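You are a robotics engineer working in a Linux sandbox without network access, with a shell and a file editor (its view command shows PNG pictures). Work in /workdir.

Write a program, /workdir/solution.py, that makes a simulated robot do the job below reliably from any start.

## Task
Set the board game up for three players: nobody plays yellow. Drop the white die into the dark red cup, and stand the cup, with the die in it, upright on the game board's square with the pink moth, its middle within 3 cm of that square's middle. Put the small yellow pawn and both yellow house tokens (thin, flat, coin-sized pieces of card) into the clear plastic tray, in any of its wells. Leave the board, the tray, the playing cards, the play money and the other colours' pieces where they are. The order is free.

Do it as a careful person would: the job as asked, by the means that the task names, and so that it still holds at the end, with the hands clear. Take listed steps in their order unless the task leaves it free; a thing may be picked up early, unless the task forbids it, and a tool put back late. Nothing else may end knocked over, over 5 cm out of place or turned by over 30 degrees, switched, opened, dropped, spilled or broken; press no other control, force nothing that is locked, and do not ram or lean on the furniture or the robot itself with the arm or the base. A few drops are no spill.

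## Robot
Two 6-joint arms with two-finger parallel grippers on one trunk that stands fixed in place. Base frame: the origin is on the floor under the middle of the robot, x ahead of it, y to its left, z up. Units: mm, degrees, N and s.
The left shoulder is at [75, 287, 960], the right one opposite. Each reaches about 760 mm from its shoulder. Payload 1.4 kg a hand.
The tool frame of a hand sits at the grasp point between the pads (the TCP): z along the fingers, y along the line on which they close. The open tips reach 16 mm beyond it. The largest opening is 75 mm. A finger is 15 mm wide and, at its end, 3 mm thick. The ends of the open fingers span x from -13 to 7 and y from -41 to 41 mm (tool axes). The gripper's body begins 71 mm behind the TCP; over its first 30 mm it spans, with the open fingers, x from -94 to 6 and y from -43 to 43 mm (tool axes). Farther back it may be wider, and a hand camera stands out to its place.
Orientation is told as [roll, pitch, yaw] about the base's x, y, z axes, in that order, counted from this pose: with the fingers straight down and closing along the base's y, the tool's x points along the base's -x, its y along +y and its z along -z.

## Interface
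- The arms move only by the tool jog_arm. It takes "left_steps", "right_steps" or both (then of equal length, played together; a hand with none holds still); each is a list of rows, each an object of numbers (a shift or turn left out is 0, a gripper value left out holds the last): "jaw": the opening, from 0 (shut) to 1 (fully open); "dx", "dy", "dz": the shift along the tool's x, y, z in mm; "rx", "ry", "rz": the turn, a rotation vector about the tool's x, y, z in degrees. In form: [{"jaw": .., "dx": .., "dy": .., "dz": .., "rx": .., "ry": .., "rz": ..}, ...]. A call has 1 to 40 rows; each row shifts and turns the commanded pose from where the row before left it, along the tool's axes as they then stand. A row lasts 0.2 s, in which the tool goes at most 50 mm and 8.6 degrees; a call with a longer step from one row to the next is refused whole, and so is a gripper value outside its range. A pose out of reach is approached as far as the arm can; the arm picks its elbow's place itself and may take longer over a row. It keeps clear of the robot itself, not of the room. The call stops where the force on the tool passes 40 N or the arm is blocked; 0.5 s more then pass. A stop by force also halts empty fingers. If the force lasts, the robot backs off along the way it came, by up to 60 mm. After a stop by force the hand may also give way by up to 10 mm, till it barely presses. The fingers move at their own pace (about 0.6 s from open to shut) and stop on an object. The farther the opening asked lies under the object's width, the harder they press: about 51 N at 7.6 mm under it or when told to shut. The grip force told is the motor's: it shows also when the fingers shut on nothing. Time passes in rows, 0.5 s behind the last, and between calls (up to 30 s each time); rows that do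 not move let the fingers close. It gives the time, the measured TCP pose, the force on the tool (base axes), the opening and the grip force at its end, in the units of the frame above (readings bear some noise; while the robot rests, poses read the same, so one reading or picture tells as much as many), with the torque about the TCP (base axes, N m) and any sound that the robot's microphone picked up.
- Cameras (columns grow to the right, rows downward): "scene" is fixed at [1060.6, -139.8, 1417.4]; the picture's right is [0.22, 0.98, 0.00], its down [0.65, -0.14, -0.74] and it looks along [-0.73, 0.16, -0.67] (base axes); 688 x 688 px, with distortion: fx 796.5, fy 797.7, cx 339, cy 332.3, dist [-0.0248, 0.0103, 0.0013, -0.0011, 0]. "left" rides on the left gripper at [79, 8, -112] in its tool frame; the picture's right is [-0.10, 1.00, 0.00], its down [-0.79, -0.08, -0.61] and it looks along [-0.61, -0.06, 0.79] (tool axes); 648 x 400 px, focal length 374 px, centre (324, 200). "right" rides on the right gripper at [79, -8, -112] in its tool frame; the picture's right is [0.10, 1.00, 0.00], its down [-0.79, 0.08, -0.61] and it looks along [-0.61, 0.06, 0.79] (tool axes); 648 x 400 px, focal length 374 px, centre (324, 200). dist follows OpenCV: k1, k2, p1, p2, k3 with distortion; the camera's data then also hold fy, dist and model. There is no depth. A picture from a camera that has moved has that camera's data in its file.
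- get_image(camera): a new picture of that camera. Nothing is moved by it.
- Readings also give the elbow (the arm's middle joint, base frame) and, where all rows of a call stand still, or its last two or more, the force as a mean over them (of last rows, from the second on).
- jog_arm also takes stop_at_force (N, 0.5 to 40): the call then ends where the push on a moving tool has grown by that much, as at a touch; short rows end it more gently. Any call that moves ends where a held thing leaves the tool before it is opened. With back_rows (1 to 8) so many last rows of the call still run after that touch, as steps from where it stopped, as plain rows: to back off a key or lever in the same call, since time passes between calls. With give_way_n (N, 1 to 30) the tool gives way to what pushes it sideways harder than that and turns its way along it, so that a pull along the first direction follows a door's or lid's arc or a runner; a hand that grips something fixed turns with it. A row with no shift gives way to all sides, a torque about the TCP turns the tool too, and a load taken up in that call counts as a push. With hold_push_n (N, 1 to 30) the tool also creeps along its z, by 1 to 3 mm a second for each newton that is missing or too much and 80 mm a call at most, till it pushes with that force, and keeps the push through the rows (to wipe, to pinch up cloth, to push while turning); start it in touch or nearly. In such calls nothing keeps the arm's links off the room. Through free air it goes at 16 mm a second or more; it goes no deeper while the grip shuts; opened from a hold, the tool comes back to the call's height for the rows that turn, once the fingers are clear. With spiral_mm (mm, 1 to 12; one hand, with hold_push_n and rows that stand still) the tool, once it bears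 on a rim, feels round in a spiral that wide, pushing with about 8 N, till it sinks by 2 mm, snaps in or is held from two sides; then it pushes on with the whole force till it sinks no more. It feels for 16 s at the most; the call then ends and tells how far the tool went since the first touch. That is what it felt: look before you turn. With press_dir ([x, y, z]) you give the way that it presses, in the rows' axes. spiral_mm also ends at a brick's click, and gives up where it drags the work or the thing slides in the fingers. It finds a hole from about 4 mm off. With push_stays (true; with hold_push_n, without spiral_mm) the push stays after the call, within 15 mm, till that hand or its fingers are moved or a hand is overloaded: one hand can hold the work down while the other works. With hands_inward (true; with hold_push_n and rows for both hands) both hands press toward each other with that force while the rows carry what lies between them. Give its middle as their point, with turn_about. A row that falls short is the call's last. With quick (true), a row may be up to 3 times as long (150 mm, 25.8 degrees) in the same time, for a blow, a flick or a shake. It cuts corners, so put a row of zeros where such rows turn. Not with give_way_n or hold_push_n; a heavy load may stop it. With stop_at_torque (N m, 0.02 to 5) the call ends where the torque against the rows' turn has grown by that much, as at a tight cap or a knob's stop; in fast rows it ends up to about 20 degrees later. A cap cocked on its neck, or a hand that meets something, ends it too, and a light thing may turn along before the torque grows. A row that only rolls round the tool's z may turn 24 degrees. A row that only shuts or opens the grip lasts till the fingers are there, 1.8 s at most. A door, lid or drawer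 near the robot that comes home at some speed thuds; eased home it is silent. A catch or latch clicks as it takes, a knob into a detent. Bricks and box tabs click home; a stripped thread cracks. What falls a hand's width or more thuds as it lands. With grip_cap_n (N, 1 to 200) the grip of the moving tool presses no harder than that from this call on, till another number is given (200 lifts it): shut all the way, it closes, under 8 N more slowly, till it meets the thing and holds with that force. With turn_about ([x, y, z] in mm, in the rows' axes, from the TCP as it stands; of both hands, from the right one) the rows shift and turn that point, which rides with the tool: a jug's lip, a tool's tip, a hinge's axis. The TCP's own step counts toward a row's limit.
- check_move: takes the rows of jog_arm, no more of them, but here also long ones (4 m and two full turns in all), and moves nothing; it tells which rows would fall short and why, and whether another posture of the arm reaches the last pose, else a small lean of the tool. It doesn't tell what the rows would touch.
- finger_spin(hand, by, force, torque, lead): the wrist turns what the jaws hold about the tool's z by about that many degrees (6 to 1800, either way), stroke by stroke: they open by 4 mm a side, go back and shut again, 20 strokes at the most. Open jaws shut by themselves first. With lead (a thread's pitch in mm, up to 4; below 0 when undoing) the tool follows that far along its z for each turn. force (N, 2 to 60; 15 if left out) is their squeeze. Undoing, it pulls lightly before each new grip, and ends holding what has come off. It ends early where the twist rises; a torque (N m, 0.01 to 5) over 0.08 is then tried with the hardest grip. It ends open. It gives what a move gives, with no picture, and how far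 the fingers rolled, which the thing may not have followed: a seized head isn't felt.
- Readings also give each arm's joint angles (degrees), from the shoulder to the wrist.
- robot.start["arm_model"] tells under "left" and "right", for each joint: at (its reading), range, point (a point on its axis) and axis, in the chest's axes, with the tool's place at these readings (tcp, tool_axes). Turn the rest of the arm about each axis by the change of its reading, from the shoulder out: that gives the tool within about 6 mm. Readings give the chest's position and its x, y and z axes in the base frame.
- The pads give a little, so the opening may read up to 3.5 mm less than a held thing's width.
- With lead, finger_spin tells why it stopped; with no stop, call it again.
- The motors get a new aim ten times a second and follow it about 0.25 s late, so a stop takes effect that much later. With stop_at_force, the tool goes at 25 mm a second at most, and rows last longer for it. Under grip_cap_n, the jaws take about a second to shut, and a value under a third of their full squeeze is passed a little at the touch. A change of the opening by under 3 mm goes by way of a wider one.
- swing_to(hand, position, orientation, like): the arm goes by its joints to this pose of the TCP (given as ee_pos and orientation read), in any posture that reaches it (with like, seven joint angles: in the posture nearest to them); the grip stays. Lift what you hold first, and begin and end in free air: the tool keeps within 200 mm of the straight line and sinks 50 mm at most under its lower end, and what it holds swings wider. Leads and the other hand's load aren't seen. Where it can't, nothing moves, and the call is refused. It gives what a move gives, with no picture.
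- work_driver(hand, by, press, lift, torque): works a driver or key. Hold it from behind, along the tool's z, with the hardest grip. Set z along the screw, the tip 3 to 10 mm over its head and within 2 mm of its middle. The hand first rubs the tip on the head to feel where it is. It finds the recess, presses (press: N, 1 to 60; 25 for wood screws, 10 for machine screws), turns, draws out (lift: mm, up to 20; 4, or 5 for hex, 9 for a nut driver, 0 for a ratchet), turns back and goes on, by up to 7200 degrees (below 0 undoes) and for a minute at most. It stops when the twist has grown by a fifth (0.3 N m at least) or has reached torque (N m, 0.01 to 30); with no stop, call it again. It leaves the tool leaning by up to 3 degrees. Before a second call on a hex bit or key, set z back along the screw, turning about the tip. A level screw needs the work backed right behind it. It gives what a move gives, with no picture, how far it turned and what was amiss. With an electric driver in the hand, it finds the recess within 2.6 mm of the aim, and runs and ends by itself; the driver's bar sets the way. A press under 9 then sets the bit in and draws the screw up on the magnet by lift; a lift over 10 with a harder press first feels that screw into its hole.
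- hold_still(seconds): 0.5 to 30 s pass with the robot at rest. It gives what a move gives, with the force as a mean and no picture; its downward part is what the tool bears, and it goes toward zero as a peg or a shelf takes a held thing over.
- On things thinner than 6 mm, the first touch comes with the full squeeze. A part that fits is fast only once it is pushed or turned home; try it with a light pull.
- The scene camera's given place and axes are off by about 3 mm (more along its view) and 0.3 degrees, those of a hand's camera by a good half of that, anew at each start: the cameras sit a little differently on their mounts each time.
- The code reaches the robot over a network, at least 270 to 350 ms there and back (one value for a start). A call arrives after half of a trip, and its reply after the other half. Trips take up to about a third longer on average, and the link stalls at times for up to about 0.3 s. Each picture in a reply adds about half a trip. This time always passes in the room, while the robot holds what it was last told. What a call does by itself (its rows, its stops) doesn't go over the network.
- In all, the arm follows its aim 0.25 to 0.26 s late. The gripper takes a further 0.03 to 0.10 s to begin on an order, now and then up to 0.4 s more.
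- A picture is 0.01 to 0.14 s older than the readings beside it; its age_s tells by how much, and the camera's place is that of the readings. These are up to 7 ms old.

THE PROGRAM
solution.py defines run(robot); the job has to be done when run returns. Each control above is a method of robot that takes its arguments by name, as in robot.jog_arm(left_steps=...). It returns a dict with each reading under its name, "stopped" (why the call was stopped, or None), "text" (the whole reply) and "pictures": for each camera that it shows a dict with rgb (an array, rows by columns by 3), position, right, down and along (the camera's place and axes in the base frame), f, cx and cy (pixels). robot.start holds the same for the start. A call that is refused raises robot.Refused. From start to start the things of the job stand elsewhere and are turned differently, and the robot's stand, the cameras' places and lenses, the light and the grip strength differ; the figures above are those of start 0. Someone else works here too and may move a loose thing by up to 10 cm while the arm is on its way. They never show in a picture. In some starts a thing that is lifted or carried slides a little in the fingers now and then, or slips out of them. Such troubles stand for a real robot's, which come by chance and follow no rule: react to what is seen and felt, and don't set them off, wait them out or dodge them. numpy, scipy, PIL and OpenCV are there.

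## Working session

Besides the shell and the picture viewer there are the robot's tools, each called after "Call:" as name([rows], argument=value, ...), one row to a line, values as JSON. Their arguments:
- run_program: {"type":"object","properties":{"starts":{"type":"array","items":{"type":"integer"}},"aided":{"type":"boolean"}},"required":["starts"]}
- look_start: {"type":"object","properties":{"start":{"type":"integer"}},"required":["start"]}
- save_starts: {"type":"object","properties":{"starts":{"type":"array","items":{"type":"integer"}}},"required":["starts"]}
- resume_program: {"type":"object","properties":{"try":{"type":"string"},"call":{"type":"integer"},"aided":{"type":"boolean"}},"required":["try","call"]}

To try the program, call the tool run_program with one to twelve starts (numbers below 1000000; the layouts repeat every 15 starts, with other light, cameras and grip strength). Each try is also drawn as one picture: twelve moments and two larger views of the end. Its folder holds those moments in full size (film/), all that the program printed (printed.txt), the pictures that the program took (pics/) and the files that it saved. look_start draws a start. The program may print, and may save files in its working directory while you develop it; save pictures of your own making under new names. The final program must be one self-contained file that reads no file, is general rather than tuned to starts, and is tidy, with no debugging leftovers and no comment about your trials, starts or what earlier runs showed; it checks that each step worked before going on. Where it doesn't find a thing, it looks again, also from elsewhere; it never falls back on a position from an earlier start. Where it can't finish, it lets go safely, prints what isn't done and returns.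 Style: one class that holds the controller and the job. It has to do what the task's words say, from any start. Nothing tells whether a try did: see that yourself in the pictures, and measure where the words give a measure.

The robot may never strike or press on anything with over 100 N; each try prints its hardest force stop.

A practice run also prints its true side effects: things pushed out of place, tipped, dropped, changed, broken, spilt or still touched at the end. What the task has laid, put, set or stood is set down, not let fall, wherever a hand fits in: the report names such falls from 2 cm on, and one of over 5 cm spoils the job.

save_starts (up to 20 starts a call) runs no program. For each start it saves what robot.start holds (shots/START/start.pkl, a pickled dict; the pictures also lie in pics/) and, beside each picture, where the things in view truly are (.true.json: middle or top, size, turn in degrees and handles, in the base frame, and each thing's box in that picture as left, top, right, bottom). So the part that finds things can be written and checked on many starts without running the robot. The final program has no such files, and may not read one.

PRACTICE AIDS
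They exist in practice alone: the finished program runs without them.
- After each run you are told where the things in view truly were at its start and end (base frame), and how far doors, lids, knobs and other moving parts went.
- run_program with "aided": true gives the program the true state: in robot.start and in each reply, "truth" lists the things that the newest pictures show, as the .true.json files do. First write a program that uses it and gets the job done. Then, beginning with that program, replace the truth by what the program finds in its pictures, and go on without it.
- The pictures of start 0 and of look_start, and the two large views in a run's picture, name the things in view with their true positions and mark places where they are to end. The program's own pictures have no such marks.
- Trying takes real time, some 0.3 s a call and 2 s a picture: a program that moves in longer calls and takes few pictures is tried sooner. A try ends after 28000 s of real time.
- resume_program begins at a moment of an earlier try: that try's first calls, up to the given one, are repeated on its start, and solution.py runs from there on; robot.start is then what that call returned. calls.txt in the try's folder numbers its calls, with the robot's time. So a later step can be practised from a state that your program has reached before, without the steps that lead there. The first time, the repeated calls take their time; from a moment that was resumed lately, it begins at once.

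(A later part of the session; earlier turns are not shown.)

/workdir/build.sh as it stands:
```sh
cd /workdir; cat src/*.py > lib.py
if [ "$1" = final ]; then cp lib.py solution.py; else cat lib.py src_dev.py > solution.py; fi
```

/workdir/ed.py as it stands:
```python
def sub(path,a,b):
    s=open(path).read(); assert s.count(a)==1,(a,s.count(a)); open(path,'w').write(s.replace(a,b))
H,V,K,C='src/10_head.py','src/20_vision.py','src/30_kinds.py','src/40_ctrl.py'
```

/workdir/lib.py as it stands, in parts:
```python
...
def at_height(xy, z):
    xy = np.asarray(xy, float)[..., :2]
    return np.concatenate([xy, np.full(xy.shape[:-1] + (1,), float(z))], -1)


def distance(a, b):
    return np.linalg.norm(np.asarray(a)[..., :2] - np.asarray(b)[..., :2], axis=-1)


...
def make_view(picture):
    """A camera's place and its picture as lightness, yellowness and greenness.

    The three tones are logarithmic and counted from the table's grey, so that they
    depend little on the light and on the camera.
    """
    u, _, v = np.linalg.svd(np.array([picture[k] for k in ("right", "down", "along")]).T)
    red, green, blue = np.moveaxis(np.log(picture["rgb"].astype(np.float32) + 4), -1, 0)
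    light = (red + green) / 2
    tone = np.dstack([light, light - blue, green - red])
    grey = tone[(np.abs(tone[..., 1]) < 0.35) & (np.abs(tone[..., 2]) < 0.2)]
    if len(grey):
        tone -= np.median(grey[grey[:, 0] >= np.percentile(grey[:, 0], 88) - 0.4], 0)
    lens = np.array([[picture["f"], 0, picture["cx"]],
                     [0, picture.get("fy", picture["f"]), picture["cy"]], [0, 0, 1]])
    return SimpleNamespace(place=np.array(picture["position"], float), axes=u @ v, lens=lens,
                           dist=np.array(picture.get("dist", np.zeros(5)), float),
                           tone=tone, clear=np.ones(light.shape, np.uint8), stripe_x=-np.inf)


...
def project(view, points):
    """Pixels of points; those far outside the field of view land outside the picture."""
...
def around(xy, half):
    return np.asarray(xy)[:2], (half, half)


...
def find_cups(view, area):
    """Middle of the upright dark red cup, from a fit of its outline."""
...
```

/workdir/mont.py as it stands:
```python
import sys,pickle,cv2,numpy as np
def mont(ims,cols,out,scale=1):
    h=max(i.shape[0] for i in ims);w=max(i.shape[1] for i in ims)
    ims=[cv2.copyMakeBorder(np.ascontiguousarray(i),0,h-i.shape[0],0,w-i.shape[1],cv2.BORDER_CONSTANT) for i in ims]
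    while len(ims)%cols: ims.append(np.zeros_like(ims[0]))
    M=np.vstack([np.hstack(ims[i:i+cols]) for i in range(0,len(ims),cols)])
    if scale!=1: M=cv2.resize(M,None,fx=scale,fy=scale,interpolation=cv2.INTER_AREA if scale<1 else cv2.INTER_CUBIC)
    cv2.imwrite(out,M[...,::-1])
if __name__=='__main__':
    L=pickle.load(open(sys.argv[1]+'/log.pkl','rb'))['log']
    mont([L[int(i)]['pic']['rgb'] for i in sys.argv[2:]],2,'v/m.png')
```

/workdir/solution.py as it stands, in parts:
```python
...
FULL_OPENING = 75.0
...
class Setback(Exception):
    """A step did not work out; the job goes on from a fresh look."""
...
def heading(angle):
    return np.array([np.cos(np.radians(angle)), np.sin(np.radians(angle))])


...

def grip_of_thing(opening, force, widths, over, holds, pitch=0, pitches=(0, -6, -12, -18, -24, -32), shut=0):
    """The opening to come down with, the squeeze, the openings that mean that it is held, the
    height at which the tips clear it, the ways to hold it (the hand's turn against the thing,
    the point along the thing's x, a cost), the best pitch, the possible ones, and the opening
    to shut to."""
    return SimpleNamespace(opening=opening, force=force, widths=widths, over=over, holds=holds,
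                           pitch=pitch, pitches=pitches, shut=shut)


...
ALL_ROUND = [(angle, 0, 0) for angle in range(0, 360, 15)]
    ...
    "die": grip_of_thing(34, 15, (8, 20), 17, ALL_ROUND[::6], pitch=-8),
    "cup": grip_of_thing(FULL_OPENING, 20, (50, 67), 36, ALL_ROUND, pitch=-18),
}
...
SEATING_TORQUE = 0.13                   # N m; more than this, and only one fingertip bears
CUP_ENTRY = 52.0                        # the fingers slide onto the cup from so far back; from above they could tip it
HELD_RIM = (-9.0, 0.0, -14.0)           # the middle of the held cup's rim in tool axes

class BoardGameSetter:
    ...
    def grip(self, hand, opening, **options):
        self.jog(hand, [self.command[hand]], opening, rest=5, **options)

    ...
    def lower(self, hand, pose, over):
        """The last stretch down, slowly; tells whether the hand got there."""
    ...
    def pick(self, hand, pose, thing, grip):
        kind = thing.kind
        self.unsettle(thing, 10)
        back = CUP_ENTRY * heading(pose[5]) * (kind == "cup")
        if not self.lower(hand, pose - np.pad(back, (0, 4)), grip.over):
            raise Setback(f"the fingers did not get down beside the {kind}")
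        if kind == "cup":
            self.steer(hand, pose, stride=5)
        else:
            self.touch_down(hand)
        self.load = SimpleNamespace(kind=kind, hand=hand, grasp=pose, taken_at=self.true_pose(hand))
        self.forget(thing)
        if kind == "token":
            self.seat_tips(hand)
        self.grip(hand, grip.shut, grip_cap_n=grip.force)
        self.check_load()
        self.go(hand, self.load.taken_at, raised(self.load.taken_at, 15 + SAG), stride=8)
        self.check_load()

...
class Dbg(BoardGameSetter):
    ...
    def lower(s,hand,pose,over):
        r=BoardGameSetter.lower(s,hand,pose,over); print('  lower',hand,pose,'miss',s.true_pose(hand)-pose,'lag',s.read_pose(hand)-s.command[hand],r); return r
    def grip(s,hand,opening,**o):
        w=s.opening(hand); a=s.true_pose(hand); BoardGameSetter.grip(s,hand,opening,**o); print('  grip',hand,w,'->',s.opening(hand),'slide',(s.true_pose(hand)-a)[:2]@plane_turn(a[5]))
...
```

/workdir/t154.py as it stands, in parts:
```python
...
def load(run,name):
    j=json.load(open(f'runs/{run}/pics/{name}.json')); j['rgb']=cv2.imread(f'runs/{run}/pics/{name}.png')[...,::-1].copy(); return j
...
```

```bash
cd /workdir && grep -E "== pick|lower|touch|grip|carried|Setback|tray\[" runs/052_start144/dev.txt | sed -E 's/^ +(.*)(tray\[[^|]*e\[[^]]*\]).*/     \2/' | cut -c1-170; echo; grep -E "== pick|lower|touch|grip|carried|Setback|seat" runs/052_start154/dev.txt | cut -c1-170 | sed -n 8,34p
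```

```text
     tray[574. 179.]175 s0.80 e[ 6.3 -1. ]
== pick die
  lower left [368.5  21.  756.5   0.   -6.   35. ] miss [ 0.1  1.2  2.2 -0.1  0.1  0.1] lag [ 1.2 -1.8  7.6 -0.9  0.1  0.1] True
  touch [ 0.   0.1 -0.4 -0.   0.  -0.1] lag 12.2
  grip left 33.9 -> 12.4 slide [ 0.7 -4.7]
  carried die [392.4 -92.3 852.4   1.  -17.8 -30.4] w 12.4 12.4
  lower left [ 392.9 -103.6  806.8    0.   -18.   -30. ] miss [-0.  -1.9  2.4 -0.1 -0.2 -0.3] lag [ 3.5 -0.2  8.9  0.1 -0.7 -0. ] True
  grip left 12.4 -> 22.5 slide [-0.1  0. ]
     tray[569. 169.]175 s0.79 e[  0.8 -11.4]
== pick cup
  lower right [344.4 -94.3 798.9   0.  -18.    0. ] miss [-0.2  0.7 -0.2  0.  -0.3 -0. ] lag [ 1.3  1.4  4.3  0.5 -0.6  0.1] True
  grip right 74.7 -> 60.8 slide [0.5 0.1]
  carried cup [ 487.4 -176.5  819.7    0.1  -18.    -0.4] w 60.8 60.8
  lower right [ 489.  -176.2  798.2    0.   -18.     0. ] miss [ 1.9  1.1  1.1  0.4 -0.1 -0. ] lag [ 1.3  1.9  5.8  0.3 -0.1 -0.3] True
  touch [ 0.8 -0.1 -3.9  0.1 -0.5 -0. ] lag 11.9
  grip right 60.8 -> 75.2 slide [-1.6 -0.6]
     tray[570. 172.]176 s0.79 e[ 1.5 -7.9]
== pick token
  lower left [398.1 207.9 756.    0.    0.    0. ] miss [ 2.7 -0.4  2.  -0.  -0.4  0.1] lag [ 2.4 -1.6  4.6  0.2 -0.7 -0. ] True
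  touch [ 0.1 -0.1 -1.1 -0.   0.  -0. ] lag 13.5
  grip left 37.4 -> 19.5 slide [-0.2  0.1]
  carried token [518.7 153.4 798.6   1.  -19.   -0.5] w 19.5 19.5
     tray[570. 173.]175 s0.76 e[ 2.  -6.7]
  lower left [519.9 151.4 775.1   0.  -20.    0. ] miss [ 1.4 -0.5  0.8  0.2 -0.3  0.1] lag [ 3.7 -0.5  6.9  0.  -0.8  0.2] True
  touch [ 0.8 -0.  -6.2 -0.1 -0.1 -0. ] lag 10.7
  grip left 19.5 -> 29.4 slide [ 0.4 -0.2]
     tray[570. 174.]175 s0.79 e[ 4.9 -8.3]
== pick token
  lower left [390.5 328.3 756.    0.    0.    0. ] miss [-0.9  0.1  3.2 -0.1  0.4  0.1] lag [ 0.3 -0.5 15.1 -0.1 -0.  -0.1] True
  touch [-0.   0.4 -0.5 -0.  -0.  -0. ] lag 19.6
  grip left 38.7 -> 19.5 slide [-0.3 -0.7]
  carried token [517.6 122.9 795.9   3.2 -18.3  -1.1] w 19.5 19.5
     tray[569. 173.]175 s0.75 e[ 4.5 -8.6]
  lower left [515.7 114.9 775.1   0.  -20.    0. ] miss [-0.  -0.9  1.2 -0.2 -0.2 -0.1] lag [ 1.8  1.6  2.6  0.1 -0.2  0. ] True
  touch [ 3.8 -1.5 -7.1 -0.4 -0.9  0.2] lag 10.6
  grip left 19.5 -> 29.4 slide [ 0.  -0.5]
     tray[569. 174.]175 s0.78 e[  5.5 -11.7]
== pick pawn
  lower left [371.   95.  756.    0.    0.    0.9] miss [ 0.3 -0.4  1.1 -0.1 -0.   0. ] lag [ 2.1 -2.8  5.1 -0.2 -0.5 -0.1] True
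  touch [ 0.1  0.1 -0.7  0.   0.   0. ] lag 14.4
  grip left 42.6 -> 25.8 slide [0.3 0.1]
  carried pawn [524.  257.9 797.6  -1.3 -18.7   0.4] w 25.7 25.7
     tray[568. 175.]174 s0.68 e[  5.1 -11.4]
  lower left [529.9 264.3 775.1   0.  -20.    0. ] miss [ 0.1  0.5 -0.5  0.1 -0.2 -0.1] lag [ 2.6 -3.6  6.  -0.3 -1.  -0.1] True
  touch [-1.3  0.6 -5.9 -0.   0.5  0.1] lag 5.1
  grip left 25.7 -> 35.5 slide [-0.1  0.1]
     tray[568. 175.]174 s0.78 e[  4.7 -12.8]

== pick cup
  lower right [ 419.  -173.5  798.5    0.   -24.     0. ] miss [-1.   0.4 -1.6  0.2  0.  -0.2] lag [ 0.8  0.6  3.1  0.3 -0.2 -0.2] True
  grip right 75.1 -> 61.2 slide [0.2 0. ]
  carried cup [ 588.7 -218.6  819.2   -0.5  -24.2   -0. ] w 61.2 61.2
  lower right [ 589.5 -219.1  798.2    0.   -24.     0. ] miss [-0.4 -0.5  0.7  0.2  0.2  0.1] lag [ 0.4  0.7  5.8  0.  -0.2  0.2] True
  touch [ 4.9  0.8 -1.   0.2 -1.2 -0.1] lag 14.8
  grip right 61.2 -> 75.3 slide [-0.1  0.8]
== pick token
  lower left [450.1 183.6 756.    0.    0.    0. ] miss [ 2.5 -0.3  2.2 -0.2 -0.4 -0. ] lag [ 3.  -1.9  6.1 -0.  -0.8 -0. ] True
  touch [ 0.3  0.1 -4.6  0.  -0.  -0. ] lag 11.5
  seat [-0.06, -0.18] roll -0.2 pitch 0 yaw 0 F [1.1, 0.7, 4.9]
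  grip left 37.7 -> 19.2 slide [-1.1  0.7]
  carried token [585.7 140.8 798.8  -0.4 -29.9   0. ] w 19.2 19.2
  lower left [587.7 139.3 776.1   0.  -30.    0. ] miss [ 3.4 -0.9  2.6 -0.1 -0.9  0. ] lag [ 2.4  0.1  7.5 -0.5 -0.6  0.3] True
  touch [ 0.6 -0.1 -9.2  0.  -0.1 -0. ] lag 8.3
  grip left 19.2 -> 29.6 slide [ 0.1 -0.1]
== pick token
  lower left [484.9 225.6 756.    0.    0.    0. ] miss [-1.7 -0.1 -1.6  0.3  0.3 -0. ] lag [ 0.7 -0.9  4.3 -0.  -0.4  0.1] True
  touch [-0.1  0.2 -1.1 -0.1  0.1 -0. ] lag 13.2
  seat [0.16, -0.09, -0.16] roll -0.2 pitch 0 yaw 0 F [1.4, -1.6, 4.7]
  grip left 38.3 -> 19.6 slide [-0.   0.4]
Setback: a move ended early: stopped in row 9 (left hand): the held thing left the tool; the commanded pose is now the measured one.
  grip left 16.7 -> 26.6 slide [-0.   0.3]
== pick pawn
  lower left [470.8  51.3 756.5   0.   -6.    0.8] miss [-0.2  0.  -0.7  0.2  0.2 -0. ] lag [ 0.7 -2.   5.9 -0.1 -0.4 -0.1] True
  touch [ 0.   0.  -0.4  0.  -0.  -0. ] lag 10.5
  grip left 41.6 -> 26.0 slide [ 0.9 -1.5]
```

```bash
cd /workdir && python - <<'EOF'
from ed import *
sub(C,'''        back = CUP_ENTRY * heading(pose[5]) * (kind == "cup")
        if not self.lower(hand, pose - np.pad(back, (0, 4)), grip.over):
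            raise Setback(f"the fingers did not get down beside the {kind}")
        if kind == "cup":
''','''        if not self.lower(hand, pose - np.pad(grip.entry * heading(pose[5]), (0, 4)), grip.over):
            raise Setback(f"the fingers did not get down beside the {kind}")
        if grip.entry:
''')
sub(K,'''CUP_ENTRY = 52.0                        # the fingers slide onto the cup from so far back; from above they could tip it
''','')
sub(K,'''pitches=(0, -6, -12, -18, -24, -32), shut=0):''','''pitches=(0, -6, -12, -18, -24, -32), shut=0, entry=0):''')
sub(K,'''the best pitch, the possible ones, and the opening
    to shut to."""''','''the best pitch, the possible ones, the opening
    to shut to, and how far short of the thing the fingers come down before they move in level."""''')
sub(K,'''pitches=pitches, shut=shut)''','''pitches=pitches, shut=shut, entry=entry)''')
sub(K,'''    "cup": grip_of_thing(FULL_OPENING, 20, (50, 67), 36, ALL_ROUND, pitch=-18),''','''    # From the side, since it is nearly as wide as the opening and tips under a finger that meets its rim.
    "cup": grip_of_thing(FULL_OPENING, 20, (50, 67), 36, ALL_ROUND, pitch=-18, entry=52),''')
EOF
sh build.sh final; awk 'length>120' solution.py; python -m pyflakes solution.py 2>&1 | head; python - <<'EOF'
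import re,ast
s=open('/workdir/solution.py').read(); t=ast.parse(s)
names=[n.name for n in ast.walk(t) if isinstance(n,(ast.FunctionDef,ast.ClassDef))]+[x.id for n in t.body if isinstance(n,ast.Assign) for tg in n.targets for x in ast.walk(tg) if isinstance(x,ast.Name)]
print('unused',[n for n in names if len(re.findall(r'\b'+n+r'\b',s))<2]); print(re.findall(r'.*(?:open\(|truth|pickle|print\().*',s))
EOF
grep -n "#" solution.py | grep -v -- "-----" | cut -c1-150; cp -r src old/src_053; cp solution.py old/solution_053.py
```

```text
python3.13: No module named pyflakes
unused ['run', '__init__']
['                print(f"Setback: {trouble}.")', '        print("Not done: " + "; ".join(steps) + "." if steps else "The game is set up for three players.")']
19:# The robot.
21:JOINTS = [0, 1, 3, 4, 5, 6]             # the readings' third joint does not exist
22:TOOL_DOWN = np.diag([-1.0, 1.0, -1.0])  # tool axes at zero roll, pitch and yaw
25:WRIST = (-44.0, 0.0, -240.0)            # the forearm's end in tool axes
27:REACH, WRIST_TURN = 505.0, 105.0        # from shoulder to wrist; yaw against the arm's direction
29:TIP = 16.0                              # the fingertips' reach beyond the TCP
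30:# Sections through a finger: tool z, least and greatest tool x, thickness.
33:HAND_PLAY = [0.2] * 3 + [1.0] * 3       # the part of a hand's error that changes with every move
34:SAG = 5.0                               # how far a rising hand stays under its command
36:# The table and the things.
39:WORK_AREA = (np.array([550.0, 70.0]), (290.0, 480.0))  # middle and half sizes
44:BOARD_CORNERS = [(x, y) for x in (-33, 400) for y in (-285, 120)]  # from the moth square's middle
46:# The floors of the tray's wells in its own axes: middle and half sizes.
648:    # By its rim, with the pads' ends flat on the table. They stop just under its width, so as not to flip it.
650:    # By its faces it is too thin to show in the opening; a look into the tray tells whether it came along.
652:    # End to end, or across the rim of its foot: squeezed on its cone, the pawn shoots out.
655:    # From the side, since it is nearly as wide as the opening and tips under a finger that meets its rim.
659:CRAMPED = 30.0                          # a token nearer to the tray than this leaves the open fingers no room
660:SLIDES = {"token": 40.0, PERCHED: 22.0}  # how far a token is slid: to where it can be gripped, or into a well
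661:SLIDING_LAG = 16.0                      # how far a hand trails its command while it slides something
662:LIKE_POSES = (40, 40, 40, 15, 15, 45)   # poses that differ by less are apt to fail alike
663:SEATING_DEPTH = 20.0                    # commanded under the table to press with about 12 N
664:SEATING_TORQUE = 0.13                   # N m; more than this, and only one fingertip bears
665:HELD_RIM = (-9.0, 0.0, -14.0)           # the middle of the held cup's rim in tool axes
687:        self.mirages = []           # what only the scene camera saw and a close look did not
688:        self.board = None           # the board's print as the scene camera saw it when the moth was found
691:        self.busy = None            # the hand that is out of its parking place
693:        self.approach = None        # the hand and pose that were last aimed at a thing
694:        self.spoilt = []            # the approaches that ended in a setback
1187:                # Just clear of the floor, since the light tray slides at a touch.
1353:        # A rolled hand reaches farther; its camera stays over the cup and sees it toward the picture's side.
```

Call:
run_program(starts=[155,156,157,158,159,160,161,162,163,164,165,166])

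```text
start 155: the program ran to its end; ended at 341 s after 142 calls; force stops 0; side effects: none; picture: runs/053_start155/film.png
truly, at the start (base frame, mm): die middle [338.0, -24.0, 746.0], turned -115.0 degrees; dice cup middle [400.0, -83.0, 778.0], turned 178.0 degrees; pink moth square top [495.0, -219.0, 741.0], turned -90.0 degrees; yellow pawn middle [375.0, 53.0, 745.0], turned -90.0 degrees; clear game tray middle [564.0, 93.0, 753.0], turned -12.0 degrees; yellow house token middle [375.0, 190.0, 740.0], turned -105.0 degrees; yellow house token middle [411.0, 344.0, 740.0], turned -18.0 degrees; yellow-backed silver whale card middle [403.0, -247.0, 746.0]; yellow-backed golden moth card middle [400.0, -247.0, 744.0]; yellow-backed night moth card middle [399.0, -247.0, 743.0]; yellow-backed red crane card middle [402.0, -248.0, 745.0]; yellow-backed sand crab card middle [397.0, -249.0, 742.0]; yellow-backed purple crab card middle [393.0, -249.0, 740.0]; yellow-backed turtle card middle [395.0, -251.0, 741.0]; yellow-backed speckled hen card middle [401.0, -250.0, 744.0]; yellow-backed starfish card middle [406.0, -253.0, 742.0]
truly, at the end (base frame, mm): dice cup middle [495.0, -218.0, 778.0], turned 178.0 degrees; pink moth square top [496.0, -219.0, 741.0], turned -90.0 degrees; yellow pawn middle [512.0, 29.0, 749.0], turned -15.0 degrees; clear game tray middle [564.0, 93.0, 753.0], turned -12.0 degrees; yellow house token middle [546.0, 171.0, 744.0], turned -105.0 degrees; yellow house token middle [537.0, 124.0, 744.0], turned -16.0 degrees; blue-backed golden carp card middle [404.0, -352.0, 746.0]; blue-backed pink moth card middle [399.0, -347.0, 740.0]; blue-backed blue whale card middle [402.0, -343.0, 741.0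]; blue-backed squid card middle [400.0, -357.0, 741.0]; blue-backed golden pheasant card middle [407.0, -353.0, 745.0]; blue-backed green carp card middle [407.0, -348.0, 745.0]; blue-backed green snail card middle [405.0, -342.0, 742.0]; blue-backed yellow fish card middle [403.0, -359.0, 742.0]; blue-backed grey heron card middle [407.0, -344.0, 744.0]; blue-backed red beetle card middle [405.0, -357.0, 743.0]
Setback: no die is in sight.
The game is set up for three players.

start 156: the program ran to its end; ended at 371 s after 157 calls; force stops 0; side effects: none; picture: runs/053_start156/film.png
truly, at the start (base frame, mm): die middle [408.0, 30.0, 746.0], turned 131.0 degrees; dice cup middle [416.0, -109.0, 778.0], turned 149.0 degrees; pink moth square top [545.0, -169.0, 741.0], turned -90.0 degrees; yellow pawn middle [425.0, 103.0, 745.0], turned -90.0 degrees; clear game tray middle [576.0, 232.0, 753.0], turned -1.0 degrees; yellow house token middle [393.0, 76.0, 740.0], turned 171.0 degrees; yellow house token middle [447.0, 354.0, 740.0], turned 124.0 degrees; yellow-backed purple crab card middle [443.0, -199.0, 740.0]; yellow-backed golden moth card middle [450.0, -197.0, 744.0]; yellow-backed sand crab card middle [447.0, -199.0, 742.0]; yellow-backed night moth card middle [449.0, -197.0, 743.0]; yellow-backed silver whale card middle [453.0, -197.0, 746.0]; yellow-backed turtle card middle [445.0, -201.0, 741.0]; yellow-backed white egret card middle [453.0, -197.0, 745.0]; yellow-backed red crane card middle [452.0, -198.0, 745.0]; yellow-backed speckled hen card middle [451.0, -200.0, 744.0]
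truly, at the end (base frame, mm): dice cup middle [542.0, -167.0, 778.0], turned 149.0 degrees; pink moth square top [545.0, -169.0, 741.0], turned -90.0 degrees; yellow pawn middle [567.0, 248.0, 749.0], turned -12.0 degrees; clear game tray middle [576.0, 232.0, 753.0], turned -1.0 degrees; yellow house token middle [527.0, 236.0, 744.0], turned -166.0 degrees; yellow house token middle [533.0, 286.0, 744.0], turned 135.0 degrees; blue-backed golden carp card middle [454.0, -302.0, 746.0]; blue-backed squid card middle [450.0, -307.0, 741.0]; blue-backed pink moth card middle [449.0, -297.0, 740.0]; blue-backed yellow fish card middle [453.0, -309.0, 742.0]; blue-backed golden pheasant card middle [457.0, -303.0, 745.0]; blue-backed blue whale card middle [452.0, -293.0, 741.0]; blue-backed green carp card middle [457.0, -298.0, 745.0]; blue-backed green snail card middle [455.0, -292.0, 742.0]; blue-backed grey heron card middle [457.0, -294.0, 744.0]; yellow-backed turtle card middle [445.0, -201.0, 741.0]
Setback: the token is not in the fingers.
The game is set up for three players.

start 157: the program ran to its end; ended at 319 s after 132 calls; force stops 0; side effects: none; picture: runs/053_start157/film.png
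truly, at the start (base frame, mm): die middle [453.0, 99.0, 746.0], turned -94.0 degrees; dice cup middle [415.0, -90.0, 778.0], turned -43.0 degrees; pink moth square top [545.0, -169.0, 741.0], turned -90.0 degrees; yellow pawn middle [425.0, 103.0, 745.0], turned -90.0 degrees; clear game tray middle [618.0, 191.0, 753.0], turned -176.0 degrees; yellow house token middle [466.0, 62.0, 740.0], turned -41.0 degrees; yellow house token middle [389.0, 428.0, 740.0], turned -169.0 degrees; yellow-backed purple crab card middle [443.0, -199.0, 740.0]; yellow-backed golden moth card middle [450.0, -197.0, 744.0]; yellow-backed night moth card middle [449.0, -197.0, 743.0]; yellow-backed sand crab card middle [447.0, -199.0, 742.0]; yellow-backed silver whale card middle [453.0, -197.0, 746.0]; yellow-backed turtle card middle [445.0, -201.0, 741.0]; yellow-backed red crane card middle [452.0, -198.0, 745.0]; yellow-backed starfish card middle [456.0, -203.0, 742.0]; blue-backed blue whale card middle [452.0, -293.0, 741.0]
truly, at the end (base frame, mm): dice cup middle [540.0, -170.0, 778.0], turned -42.0 degrees; pink moth square top [545.0, -169.0, 741.0], turned -90.0 degrees; yellow pawn middle [579.0, 118.0, 749.0], turned -4.0 degrees; clear game tray middle [618.0, 191.0, 753.0], turned -176.0 degrees; yellow house token middle [576.0, 161.0, 744.0], turned -46.0 degrees; yellow house token middle [577.0, 262.0, 744.0], turned -166.0 degrees; blue-backed golden carp card middle [454.0, -302.0, 746.0]; blue-backed squid card middle [450.0, -307.0, 741.0]; blue-backed pink moth card middle [449.0, -297.0, 740.0]; blue-backed yellow fish card middle [453.0, -309.0, 742.0]; blue-backed golden pheasant card middle [457.0, -303.0, 745.0]; blue-backed blue whale card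 middle [452.0, -293.0, 741.0]; blue-backed red beetle card middle [455.0, -307.0, 743.0]; blue-backed green carp card middle [457.0, -298.0, 745.0]; blue-backed brown snail card middle [457.0, -306.0, 744.0]; blue-backed green snail card middle [455.0, -292.0, 742.0]
truly, parts that move: game box lid turns from 0 (shut) to 150 (open) degrees: -0 at the start, -0 to -0 on the way, -0 at the end
The game is set up for three players.

start 158: the program ran to its end; ended at 319 s after 134 calls; force stops 0; side effects: none; picture: runs/053_start158/film.png
truly, at the start (base frame, mm): die middle [398.0, 15.0, 746.0], turned 83.0 degrees; dice cup middle [417.0, -80.0, 778.0], turned 65.0 degrees; pink moth square top [545.0, -169.0, 741.0], turned -90.0 degrees; yellow pawn middle [425.0, 103.0, 745.0], turned -90.0 degrees; clear game tray middle [619.0, 164.0, 753.0], turned -19.0 degrees; yellow house token middle [426.0, 334.0, 740.0], turned -93.0 degrees; yellow house token middle [503.0, 399.0, 740.0], turned 13.0 degrees; yellow-backed golden moth card middle [450.0, -197.0, 744.0]; yellow-backed purple crab card middle [443.0, -199.0, 740.0]; yellow-backed night moth card middle [449.0, -197.0, 743.0]; yellow-backed silver whale card middle [453.0, -197.0, 746.0]; yellow-backed sand crab card middle [447.0, -199.0, 742.0]; yellow-backed red crane card middle [452.0, -198.0, 745.0]; yellow-backed turtle card middle [445.0, -201.0, 741.0]; yellow-backed speckled hen card middle [451.0, -200.0, 744.0]; yellow-backed starfish card middle [456.0, -203.0, 742.0]
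truly, at the end (base frame, mm): dice cup middle [547.0, -167.0, 778.0], turned 66.0 degrees; pink moth square top [545.0, -169.0, 741.0], turned -90.0 degrees; yellow pawn middle [605.0, 239.0, 757.0], turned 58.0 degrees; clear game tray middle [619.0, 164.0, 753.0], turned -19.0 degrees; yellow house token middle [559.0, 111.0, 744.0], turned -106.0 degrees; yellow house token middle [587.0, 202.0, 744.0], turned 14.0 degrees; blue-backed golden carp card middle [454.0, -302.0, 746.0]; blue-backed squid card middle [450.0, -307.0, 741.0]; blue-backed pink moth card middle [449.0, -297.0, 740.0]; blue-backed blue whale card middle [452.0, -293.0, 741.0]; blue-backed golden pheasant card middle [457.0, -303.0, 745.0]; blue-backed green carp card middle [457.0, -298.0, 745.0]; blue-backed brown snail card middle [457.0, -306.0, 744.0]; blue-backed green snail card middle [455.0, -292.0, 742.0]; blue-backed grey heron card middle [457.0, -294.0, 744.0]; yellow-backed turtle card middle [445.0, -201.0, 741.0]
truly, parts that move: game box lid turns from 0 (shut) to 150 (open) degrees: -0 at the start, -0 to -0 on the way, -0 at the end
The game is set up for three players.

start 159: the program ran to its end; ended at 318 s after 139 calls; force stops 0; side effects: none; picture: runs/053_start159/film.png
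truly, at the start (base frame, mm): die middle [373.0, 34.0, 746.0], turned 127.0 degrees; dice cup middle [400.0, -86.0, 778.0], turned 66.0 degrees; pink moth square top [495.0, -169.0, 741.0], turned -90.0 degrees; yellow pawn middle [375.0, 103.0, 745.0], turned -90.0 degrees; clear game tray middle [568.0, 180.0, 753.0], turned 175.0 degrees; yellow house token middle [394.0, 333.0, 740.0], turned 99.0 degrees; yellow house token middle [401.0, 214.0, 740.0], turned 69.0 degrees; yellow-backed silver whale card middle [403.0, -197.0, 746.0]; yellow-backed golden moth card middle [400.0, -197.0, 744.0]; yellow-backed night moth card middle [399.0, -197.0, 743.0]; yellow-backed red crane card middle [402.0, -198.0, 745.0]; yellow-backed sand crab card middle [397.0, -199.0, 742.0]; yellow-backed purple crab card middle [393.0, -199.0, 740.0]; yellow-backed turtle card middle [395.0, -201.0, 741.0]; yellow-backed speckled hen card middle [401.0, -200.0, 744.0]; yellow-backed starfish card middle [406.0, -203.0, 742.0]
truly, at the end (base frame, mm): die middle [493.0, -182.0, 751.0], turned 10.0 degrees; dice cup middle [492.0, -177.0, 778.0], turned 62.0 degrees; pink moth square top [495.0, -169.0, 741.0], turned -90.0 degrees; yellow pawn middle [535.0, 270.0, 749.0], turned -15.0 degrees; clear game tray middle [565.0, 186.0, 753.0], turned 174.0 degrees; yellow house token middle [521.0, 115.0, 744.0], turned 104.0 degrees; yellow house token middle [522.0, 160.0, 744.0], turned 72.0 degrees; blue-backed golden carp card middle [404.0, -302.0, 746.0]; blue-backed squid card middle [400.0, -307.0, 741.0]; blue-backed pink moth card middle [399.0, -297.0, 740.0]; blue-backed golden pheasant card middle [407.0, -303.0, 745.0]; blue-backed yellow fish card middle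 [403.0, -309.0, 742.0]; blue-backed red beetle card middle [405.0, -307.0, 743.0]; blue-backed blue whale card middle [402.0, -293.0, 741.0]; blue-backed green carp card middle [407.0, -298.0, 745.0]; blue-backed brown snail card middle [407.0, -306.0, 744.0]
The game is set up for three players.

start 160: the program ran to its end; ended at 319 s after 135 calls; force stops 0; side effects: none; picture: runs/053_start160/film.png
truly, at the start (base frame, mm): die middle [431.0, 24.0, 746.0], turned 47.0 degrees; dice cup middle [432.0, -68.0, 778.0], turned 123.0 degrees; pink moth square top [545.0, -169.0, 741.0], turned -90.0 degrees; yellow pawn middle [425.0, 103.0, 745.0], turned -90.0 degrees; clear game tray middle [601.0, 94.0, 753.0], turned 4.0 degrees; yellow house token middle [410.0, 147.0, 740.0], turned 94.0 degrees; yellow house token middle [457.0, 400.0, 740.0], turned -156.0 degrees; yellow-backed purple crab card middle [443.0, -199.0, 740.0]; yellow-backed golden moth card middle [450.0, -197.0, 744.0]; yellow-backed night moth card middle [449.0, -197.0, 743.0]; yellow-backed sand crab card middle [447.0, -199.0, 742.0]; yellow-backed silver whale card middle [453.0, -197.0, 746.0]; yellow-backed white egret card middle [453.0, -197.0, 745.0]; yellow-backed turtle card middle [445.0, -201.0, 741.0]; yellow-backed red crane card middle [452.0, -198.0, 745.0]; yellow-backed speckled hen card middle [451.0, -200.0, 744.0]
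truly, at the end (base frame, mm): die middle [534.0, -162.0, 751.0], turned 50.0 degrees; dice cup middle [545.0, -170.0, 778.0], turned 124.0 degrees; pink moth square top [545.0, -169.0, 741.0], turned -90.0 degrees; yellow pawn middle [599.0, 130.0, 749.0], turned -16.0 degrees; clear game tray middle [601.0, 94.0, 753.0], turned 4.0 degrees; yellow house token middle [569.0, 160.0, 744.0], turned 134.0 degrees; yellow house token middle [561.0, 115.0, 744.0], turned -166.0 degrees; blue-backed golden carp card middle [454.0, -302.0, 746.0]; blue-backed squid card middle [450.0, -307.0, 741.0]; blue-backed pink moth card middle [449.0, -297.0, 740.0]; blue-backed yellow fish card middle [453.0, -309.0, 742.0]; blue-backed golden pheasant card middle [457.0, -303.0, 745.0]; blue-backed blue whale card middle [452.0, -293.0, 741.0]; blue-backed red beetle card middle [455.0, -307.0, 743.0]; blue-backed brown snail card middle [457.0, -306.0, 744.0]; blue-backed green carp card middle [457.0, -298.0, 745.0]
truly, parts that move: game box lid turns from 0 (shut) to 150 (open) degrees: -0 at the start, -0 to -0 on the way, -0 at the end
The game is set up for three players.

start 161: the program ran to its end; ended at 382 s after 155 calls; force stops 0; side effects: none; picture: runs/053_start161/film.png
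truly, at the start (base frame, mm): die middle [351.0, -24.0, 746.0], turned 91.0 degrees; dice cup middle [390.0, -87.0, 778.0], turned 31.0 degrees; pink moth square top [495.0, -169.0, 741.0], turned -90.0 degrees; yellow pawn middle [375.0, 103.0, 745.0], turned -90.0 degrees; clear game tray middle [570.0, 121.0, 753.0], turned -100.0 degrees; yellow house token middle [393.0, 48.0, 740.0], turned 86.0 degrees; yellow house token middle [368.0, 443.0, 740.0], turned -129.0 degrees; yellow-backed silver whale card middle [403.0, -197.0, 746.0]; yellow-backed golden moth card middle [400.0, -197.0, 744.0]; yellow-backed night moth card middle [399.0, -197.0, 743.0]; yellow-backed red crane card middle [402.0, -198.0, 745.0]; yellow-backed sand crab card middle [397.0, -199.0, 742.0]; yellow-backed purple crab card middle [393.0, -199.0, 740.0]; yellow-backed turtle card middle [395.0, -201.0, 741.0]; yellow-backed speckled hen card middle [401.0, -200.0, 744.0]; yellow-backed starfish card middle [406.0, -203.0, 742.0]
truly, at the end (base frame, mm): dice cup middle [491.0, -169.0, 778.0], turned 30.0 degrees; pink moth square top [496.0, -168.0, 741.0], turned -90.0 degrees; yellow pawn middle [607.0, 218.0, 749.0], turned -18.0 degrees; clear game tray middle [587.0, 185.0, 753.0], turned -100.0 degrees; yellow house token middle [513.0, 248.0, 744.0], turned 76.0 degrees; yellow house token middle [515.0, 155.0, 744.0], turned -135.0 degrees; blue-backed golden carp card middle [404.0, -302.0, 746.0]; blue-backed squid card middle [400.0, -307.0, 741.0]; blue-backed pink moth card middle [399.0, -297.0, 740.0]; blue-backed golden pheasant card middle [407.0, -303.0, 745.0]; blue-backed yellow fish card middle [403.0, -309.0, 742.0]; blue-backed red beetle card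 middle [405.0, -307.0, 743.0]; blue-backed blue whale card middle [402.0, -293.0, 741.0]; blue-backed brown snail card middle [407.0, -306.0, 744.0]; blue-backed green carp card middle [407.0, -298.0, 745.0]; blue-backed green snail card middle [405.0, -292.0, 742.0]
truly, parts that move: game box lid turns from 0 (shut) to 150 (open) degrees: -0 at the start, -0 to -0 on the way, -0 at the end
The game is set up for three players.

start 162: the program ran to its end; ended at 318 s after 132 calls; force stops 0; side effects: none; picture: runs/053_start162/film.png
truly, at the start (base frame, mm): die middle [447.0, -50.0, 746.0], turned -154.0 degrees; dice cup middle [433.0, -162.0, 778.0], turned 83.0 degrees; pink moth square top [545.0, -219.0, 741.0], turned -90.0 degrees; yellow pawn middle [425.0, 53.0, 745.0], turned -90.0 degrees; clear game tray middle [570.0, 60.0, 753.0], turned 0.0 degrees; yellow house token middle [388.0, 150.0, 740.0], turned 129.0 degrees; yellow house token middle [390.0, 294.0, 740.0], turned -71.0 degrees; yellow-backed silver whale card middle [453.0, -247.0, 746.0]; yellow-backed golden moth card middle [450.0, -247.0, 744.0]; yellow-backed white egret card middle [453.0, -247.0, 745.0]; yellow-backed night moth card middle [449.0, -247.0, 743.0]; yellow-backed sand crab card middle [447.0, -249.0, 742.0]; yellow-backed red crane card middle [452.0, -248.0, 745.0]; yellow-backed purple crab card middle [443.0, -249.0, 740.0]; yellow-backed turtle card middle [445.0, -251.0, 741.0]; yellow-backed speckled hen card middle [451.0, -250.0, 744.0]
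truly, at the end (base frame, mm): dice cup middle [545.0, -221.0, 778.0], turned 79.0 degrees; pink moth square top [545.0, -219.0, 741.0], turned -90.0 degrees; yellow pawn middle [559.0, 125.0, 749.0], turned -14.0 degrees; clear game tray middle [570.0, 60.0, 753.0], turned 0.0 degrees; yellow house token middle [521.0, 135.0, 744.0], turned 133.0 degrees; yellow house token middle [534.0, 88.0, 744.0], turned -75.0 degrees; blue-backed golden carp card middle [454.0, -352.0, 746.0]; blue-backed blue whale card middle [452.0, -343.0, 741.0]; blue-backed squid card middle [450.0, -357.0, 741.0]; yellow-backed purple crab card middle [443.0, -249.0, 740.0]; yellow-backed turtle card middle [445.0, -251.0, 741.0]; blue-backed golden pheasant card middle [457.0, -353.0, 745.0]; blue-backed green snail card middle [455.0, -342.0, 742.0]; blue-backed green carp card middle [457.0, -348.0, 745.0]; blue-backed yellow fish card middle [453.0, -359.0, 742.0]; yellow-backed sand crab card middle [447.0, -249.0, 742.0]
The game is set up for three players.

start 163: the program ran to its end; ended at 370 s after 159 calls; force stops 0; side effects: none; picture: runs/053_start163/film.png
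truly, at the start (base frame, mm): die middle [347.0, 15.0, 746.0], turned -157.0 degrees; dice cup middle [399.0, -98.0, 778.0], turned -50.0 degrees; pink moth square top [495.0, -169.0, 741.0], turned -90.0 degrees; yellow pawn middle [375.0, 103.0, 745.0], turned -90.0 degrees; clear game tray middle [566.0, 117.0, 753.0], turned 107.0 degrees; yellow house token middle [403.0, 298.0, 740.0], turned -179.0 degrees; yellow house token middle [450.0, 314.0, 740.0], turned -151.0 degrees; yellow-backed silver whale card middle [403.0, -197.0, 746.0]; yellow-backed golden moth card middle [400.0, -197.0, 744.0]; yellow-backed white egret card middle [403.0, -197.0, 745.0]; yellow-backed night moth card middle [399.0, -197.0, 743.0]; yellow-backed red crane card middle [402.0, -198.0, 745.0]; yellow-backed sand crab card middle [397.0, -199.0, 742.0]; yellow-backed purple crab card middle [393.0, -199.0, 740.0]; yellow-backed turtle card middle [395.0, -201.0, 741.0]; yellow-backed speckled hen card middle [401.0, -200.0, 744.0]
truly, at the end (base frame, mm): dice cup middle [500.0, -170.0, 778.0], turned -49.0 degrees; pink moth square top [496.0, -168.0, 741.0], turned -90.0 degrees; yellow pawn middle [491.0, 127.0, 749.0], turned 149.0 degrees; clear game tray middle [566.0, 117.0, 753.0], turned 107.0 degrees; yellow house token middle [481.0, 93.0, 744.0], turned -180.0 degrees; yellow house token middle [469.0, 130.0, 744.0], turned -150.0 degrees; blue-backed golden carp card middle [404.0, -302.0, 746.0]; blue-backed squid card middle [400.0, -307.0, 741.0]; blue-backed pink moth card middle [399.0, -297.0, 740.0]; blue-backed golden pheasant card middle [407.0, -303.0, 745.0]; blue-backed yellow fish card middle [403.0, -309.0, 742.0]; blue-backed red beetle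 card middle [405.0, -307.0, 743.0]; blue-backed blue whale card middle [402.0, -293.0, 741.0]; blue-backed brown snail card middle [407.0, -306.0, 744.0]; blue-backed green carp card middle [407.0, -298.0, 745.0]; blue-backed green snail card middle [405.0, -292.0, 742.0]
Setback: the token is not in the fingers.
The game is set up for three players.

start 164: the program ran to its end; ended at 342 s after 143 calls; force stops 0; side effects: none; picture: runs/053_start164/film.png
truly, at the start (base frame, mm): die middle [348.0, -27.0, 746.0], turned 30.0 degrees; dice cup middle [375.0, -123.0, 778.0], turned 169.0 degrees; pink moth square top [495.0, -219.0, 741.0], turned -90.0 degrees; yellow pawn middle [375.0, 53.0, 745.0], turned -90.0 degrees; clear game tray middle [542.0, 84.0, 753.0], turned -178.0 degrees; yellow house token middle [402.0, 242.0, 740.0], turned -14.0 degrees; yellow house token middle [404.0, 315.0, 740.0], turned -81.0 degrees; yellow-backed silver whale card middle [403.0, -247.0, 746.0]; yellow-backed white egret card middle [403.0, -247.0, 745.0]; yellow-backed golden moth card middle [400.0, -247.0, 744.0]; yellow-backed red crane card middle [402.0, -248.0, 745.0]; yellow-backed night moth card middle [399.0, -247.0, 743.0]; yellow-backed sand crab card middle [397.0, -249.0, 742.0]; yellow-backed speckled hen card middle [401.0, -250.0, 744.0]; yellow-backed purple crab card middle [393.0, -249.0, 740.0]; yellow-backed turtle card middle [395.0, -251.0, 741.0]
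truly, at the end (base frame, mm): die middle [494.0, -219.0, 751.0], turned 172.0 degrees; dice cup middle [492.0, -225.0, 778.0], turned 171.0 degrees; pink moth square top [496.0, -218.0, 741.0], turned -90.0 degrees; yellow pawn middle [511.0, 7.0, 749.0], turned 23.0 degrees; clear game tray middle [542.0, 84.0, 753.0], turned -178.0 degrees; yellow house token middle [531.0, 57.0, 744.0], turned -16.0 degrees; yellow house token middle [491.0, 156.0, 744.0], turned -75.0 degrees; blue-backed golden carp card middle [404.0, -352.0, 746.0]; blue-backed pink moth card middle [399.0, -347.0, 740.0]; blue-backed blue whale card middle [402.0, -343.0, 741.0]; blue-backed squid card middle [400.0, -357.0, 741.0]; blue-backed golden pheasant card middle [407.0, -353.0, 745.0]; blue-backed green carp card middle [407.0, -348.0, 745.0]; blue-backed green snail card middle [405.0, -342.0, 742.0]; blue-backed grey heron card middle [407.0, -344.0, 744.0]; blue-backed yellow fish card middle [403.0, -359.0, 742.0]
The game is set up for three players.

start 165: the program ran to its end; ended at 375 s after 156 calls; force stops 0; side effects: none; picture: runs/053_start165/film.png
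truly, at the start (base frame, mm): die middle [458.0, -23.0, 746.0], turned -150.0 degrees; dice cup middle [424.0, -136.0, 778.0], turned 129.0 degrees; pink moth square top [545.0, -219.0, 741.0], turned -90.0 degrees; yellow pawn middle [425.0, 53.0, 745.0], turned -90.0 degrees; clear game tray middle [594.0, 152.0, 753.0], turned 90.0 degrees; yellow house token middle [427.0, 121.0, 740.0], turned -105.0 degrees; yellow house token middle [408.0, 164.0, 740.0], turned 20.0 degrees; yellow-backed purple crab card middle [443.0, -249.0, 740.0]; yellow-backed golden moth card middle [450.0, -247.0, 744.0]; yellow-backed night moth card middle [449.0, -247.0, 743.0]; yellow-backed sand crab card middle [447.0, -249.0, 742.0]; yellow-backed silver whale card middle [453.0, -247.0, 746.0]; yellow-backed white egret card middle [453.0, -247.0, 745.0]; yellow-backed turtle card middle [445.0, -251.0, 741.0]; yellow-backed red crane card middle [452.0, -248.0, 745.0]; yellow-backed speckled hen card middle [451.0, -250.0, 744.0]
truly, at the end (base frame, mm): die middle [543.0, -224.0, 751.0], turned -149.0 degrees; dice cup middle [545.0, -221.0, 778.0], turned 130.0 degrees; pink moth square top [545.0, -219.0, 741.0], turned -90.0 degrees; yellow pawn middle [507.0, 117.0, 749.0], turned -171.0 degrees; clear game tray middle [594.0, 152.0, 753.0], turned 90.0 degrees; yellow house token middle [518.0, 194.0, 744.0], turned -76.0 degrees; yellow house token middle [518.0, 159.0, 744.0], turned 14.0 degrees; blue-backed pink moth card middle [449.0, -347.0, 740.0]; blue-backed golden carp card middle [454.0, -352.0, 746.0]; blue-backed blue whale card middle [452.0, -343.0, 741.0]; blue-backed squid card middle [450.0, -357.0, 741.0]; yellow-backed purple crab card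 middle [443.0, -249.0, 740.0]; blue-backed golden pheasant card middle [457.0, -353.0, 745.0]; blue-backed green snail card middle [455.0, -342.0, 742.0]; yellow-backed turtle card middle [445.0, -251.0, 741.0]; blue-backed green carp card middle [457.0, -348.0, 745.0]
Setback: a move ended early: stopped in row 1 (left hand): the held thing left the tool; the commanded pose is now the measured one.
The game is set up for three players.

start 166: the program ran to its end; ended at 373 s after 160 calls; force stops 0; side effects: none; picture: runs/053_start166/film.png
truly, at the start (base frame, mm): die middle [457.0, 16.0, 746.0], turned 163.0 degrees; dice cup middle [468.0, -107.0, 778.0], turned 98.0 degrees; pink moth square top [545.0, -218.0, 741.0], turned -90.0 degrees; yellow pawn middle [425.0, 53.0, 745.0], turned -90.0 degrees; clear game tray middle [612.0, 191.0, 753.0], turned 126.0 degrees; yellow house token middle [407.0, 153.0, 740.0], turned 81.0 degrees; yellow house token middle [412.0, 309.0, 740.0], turned 82.0 degrees; yellow-backed golden moth card middle [451.0, -247.0, 744.0]; yellow-backed purple crab card middle [444.0, -249.0, 740.0]; yellow-backed night moth card middle [450.0, -247.0, 743.0]; yellow-backed silver whale card middle [453.0, -246.0, 746.0]; yellow-backed sand crab card middle [448.0, -249.0, 742.0]; yellow-backed red crane card middle [453.0, -248.0, 745.0]; yellow-backed turtle card middle [446.0, -251.0, 741.0]; yellow-backed speckled hen card middle [452.0, -250.0, 744.0]; yellow-backed starfish card middle [457.0, -253.0, 742.0]
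truly, at the end (base frame, mm): dice cup middle [544.0, -221.0, 778.0], turned 99.0 degrees; pink moth square top [545.0, -218.0, 741.0], turned -90.0 degrees; yellow pawn middle [561.0, 101.0, 749.0], turned 157.0 degrees; clear game tray middle [608.0, 193.0, 753.0], turned 126.0 degrees; yellow house token middle [556.0, 142.0, 744.0], turned 71.0 degrees; yellow house token middle [516.0, 183.0, 744.0], turned 44.0 degrees; blue-backed pink moth card middle [450.0, -347.0, 740.0]; blue-backed golden carp card middle [455.0, -352.0, 746.0]; blue-backed blue whale card middle [453.0, -343.0, 741.0]; blue-backed squid card middle [451.0, -357.0, 741.0]; blue-backed golden pheasant card middle [457.0, -353.0, 745.0]; blue-backed green snail card middle [456.0, -342.0, 742.0]; yellow-backed purple crab card middle [444.0, -249.0, 740.0]; blue-backed yellow fish card middle [454.0, -359.0, 742.0]; blue-backed green carp card middle [458.0, -348.0, 745.0]; yellow-backed turtle card middle [446.0, -251.0, 741.0]
Setback: the token is not in the fingers.
The game is set up for three players.
```

```bash
cd /workdir && cmp solution.py old/solution_053.py && cat > chk.py <<'EOF'
import sys,glob,json,cv2,numpy as np
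from lib import *
from mont import mont
ims=[]
for d in sorted(glob.glob(f'runs/{sys.argv[1]}_*')):
    best=None
    for j in sorted(glob.glob(d+'/pics/*.json')):
        if 'scene' in j or 'true' in j: continue
        m=json.load(open(j))
        if m['along'][2]<-0.83 and m['position'][2]>960 and (best is None): 
            im=cv2.imread(j[:-4]+'png')[...,::-1]; m['rgb']=im; v=make_view(m)
            c=find_cups(v,around(np.array(m['position']),160))
            if c and distance(c[0].xy,m['position'])<45: best=(im,project(v,at_height(c[0].xy,790)).astype(int))
    if best is None: print('no peek',d); continue
    im,u=best; im=np.pad(im,((110,110),(110,110),(0,0)))[u[1]:u[1]+220,u[0]:u[0]+220]
    im=(255*(im/255.)**.5).astype(np.uint8).copy(); cv2.putText(im,d.split('start')[1],(3,20),0,.7,(255,255,0),2); ims.append(im)
mont(ims,6,'v/m.png',1)
EOF
python chk.py 053; ls runs/053_start158/pics | tail -8; ls runs/053_start158/film
```

```text
no peek runs/053_start155
no peek runs/053_start156
no peek runs/053_start159
no peek runs/053_start161
no peek runs/053_start162
no peek runs/053_start163
no peek runs/053_start164
no peek runs/053_start165
141_left.json
141_left.png
151_scene.json
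151_scene.png
158_left.json
158_left.png
163_scene.json
163_scene.png
00_0s.png
01_28s.png
02_47s.png
03_67s.png
04_99s.png
05_114s.png
06_149s.png
07_170s.png
08_204s.png
09_253s.png
10_289s.png
11_319s.png
```

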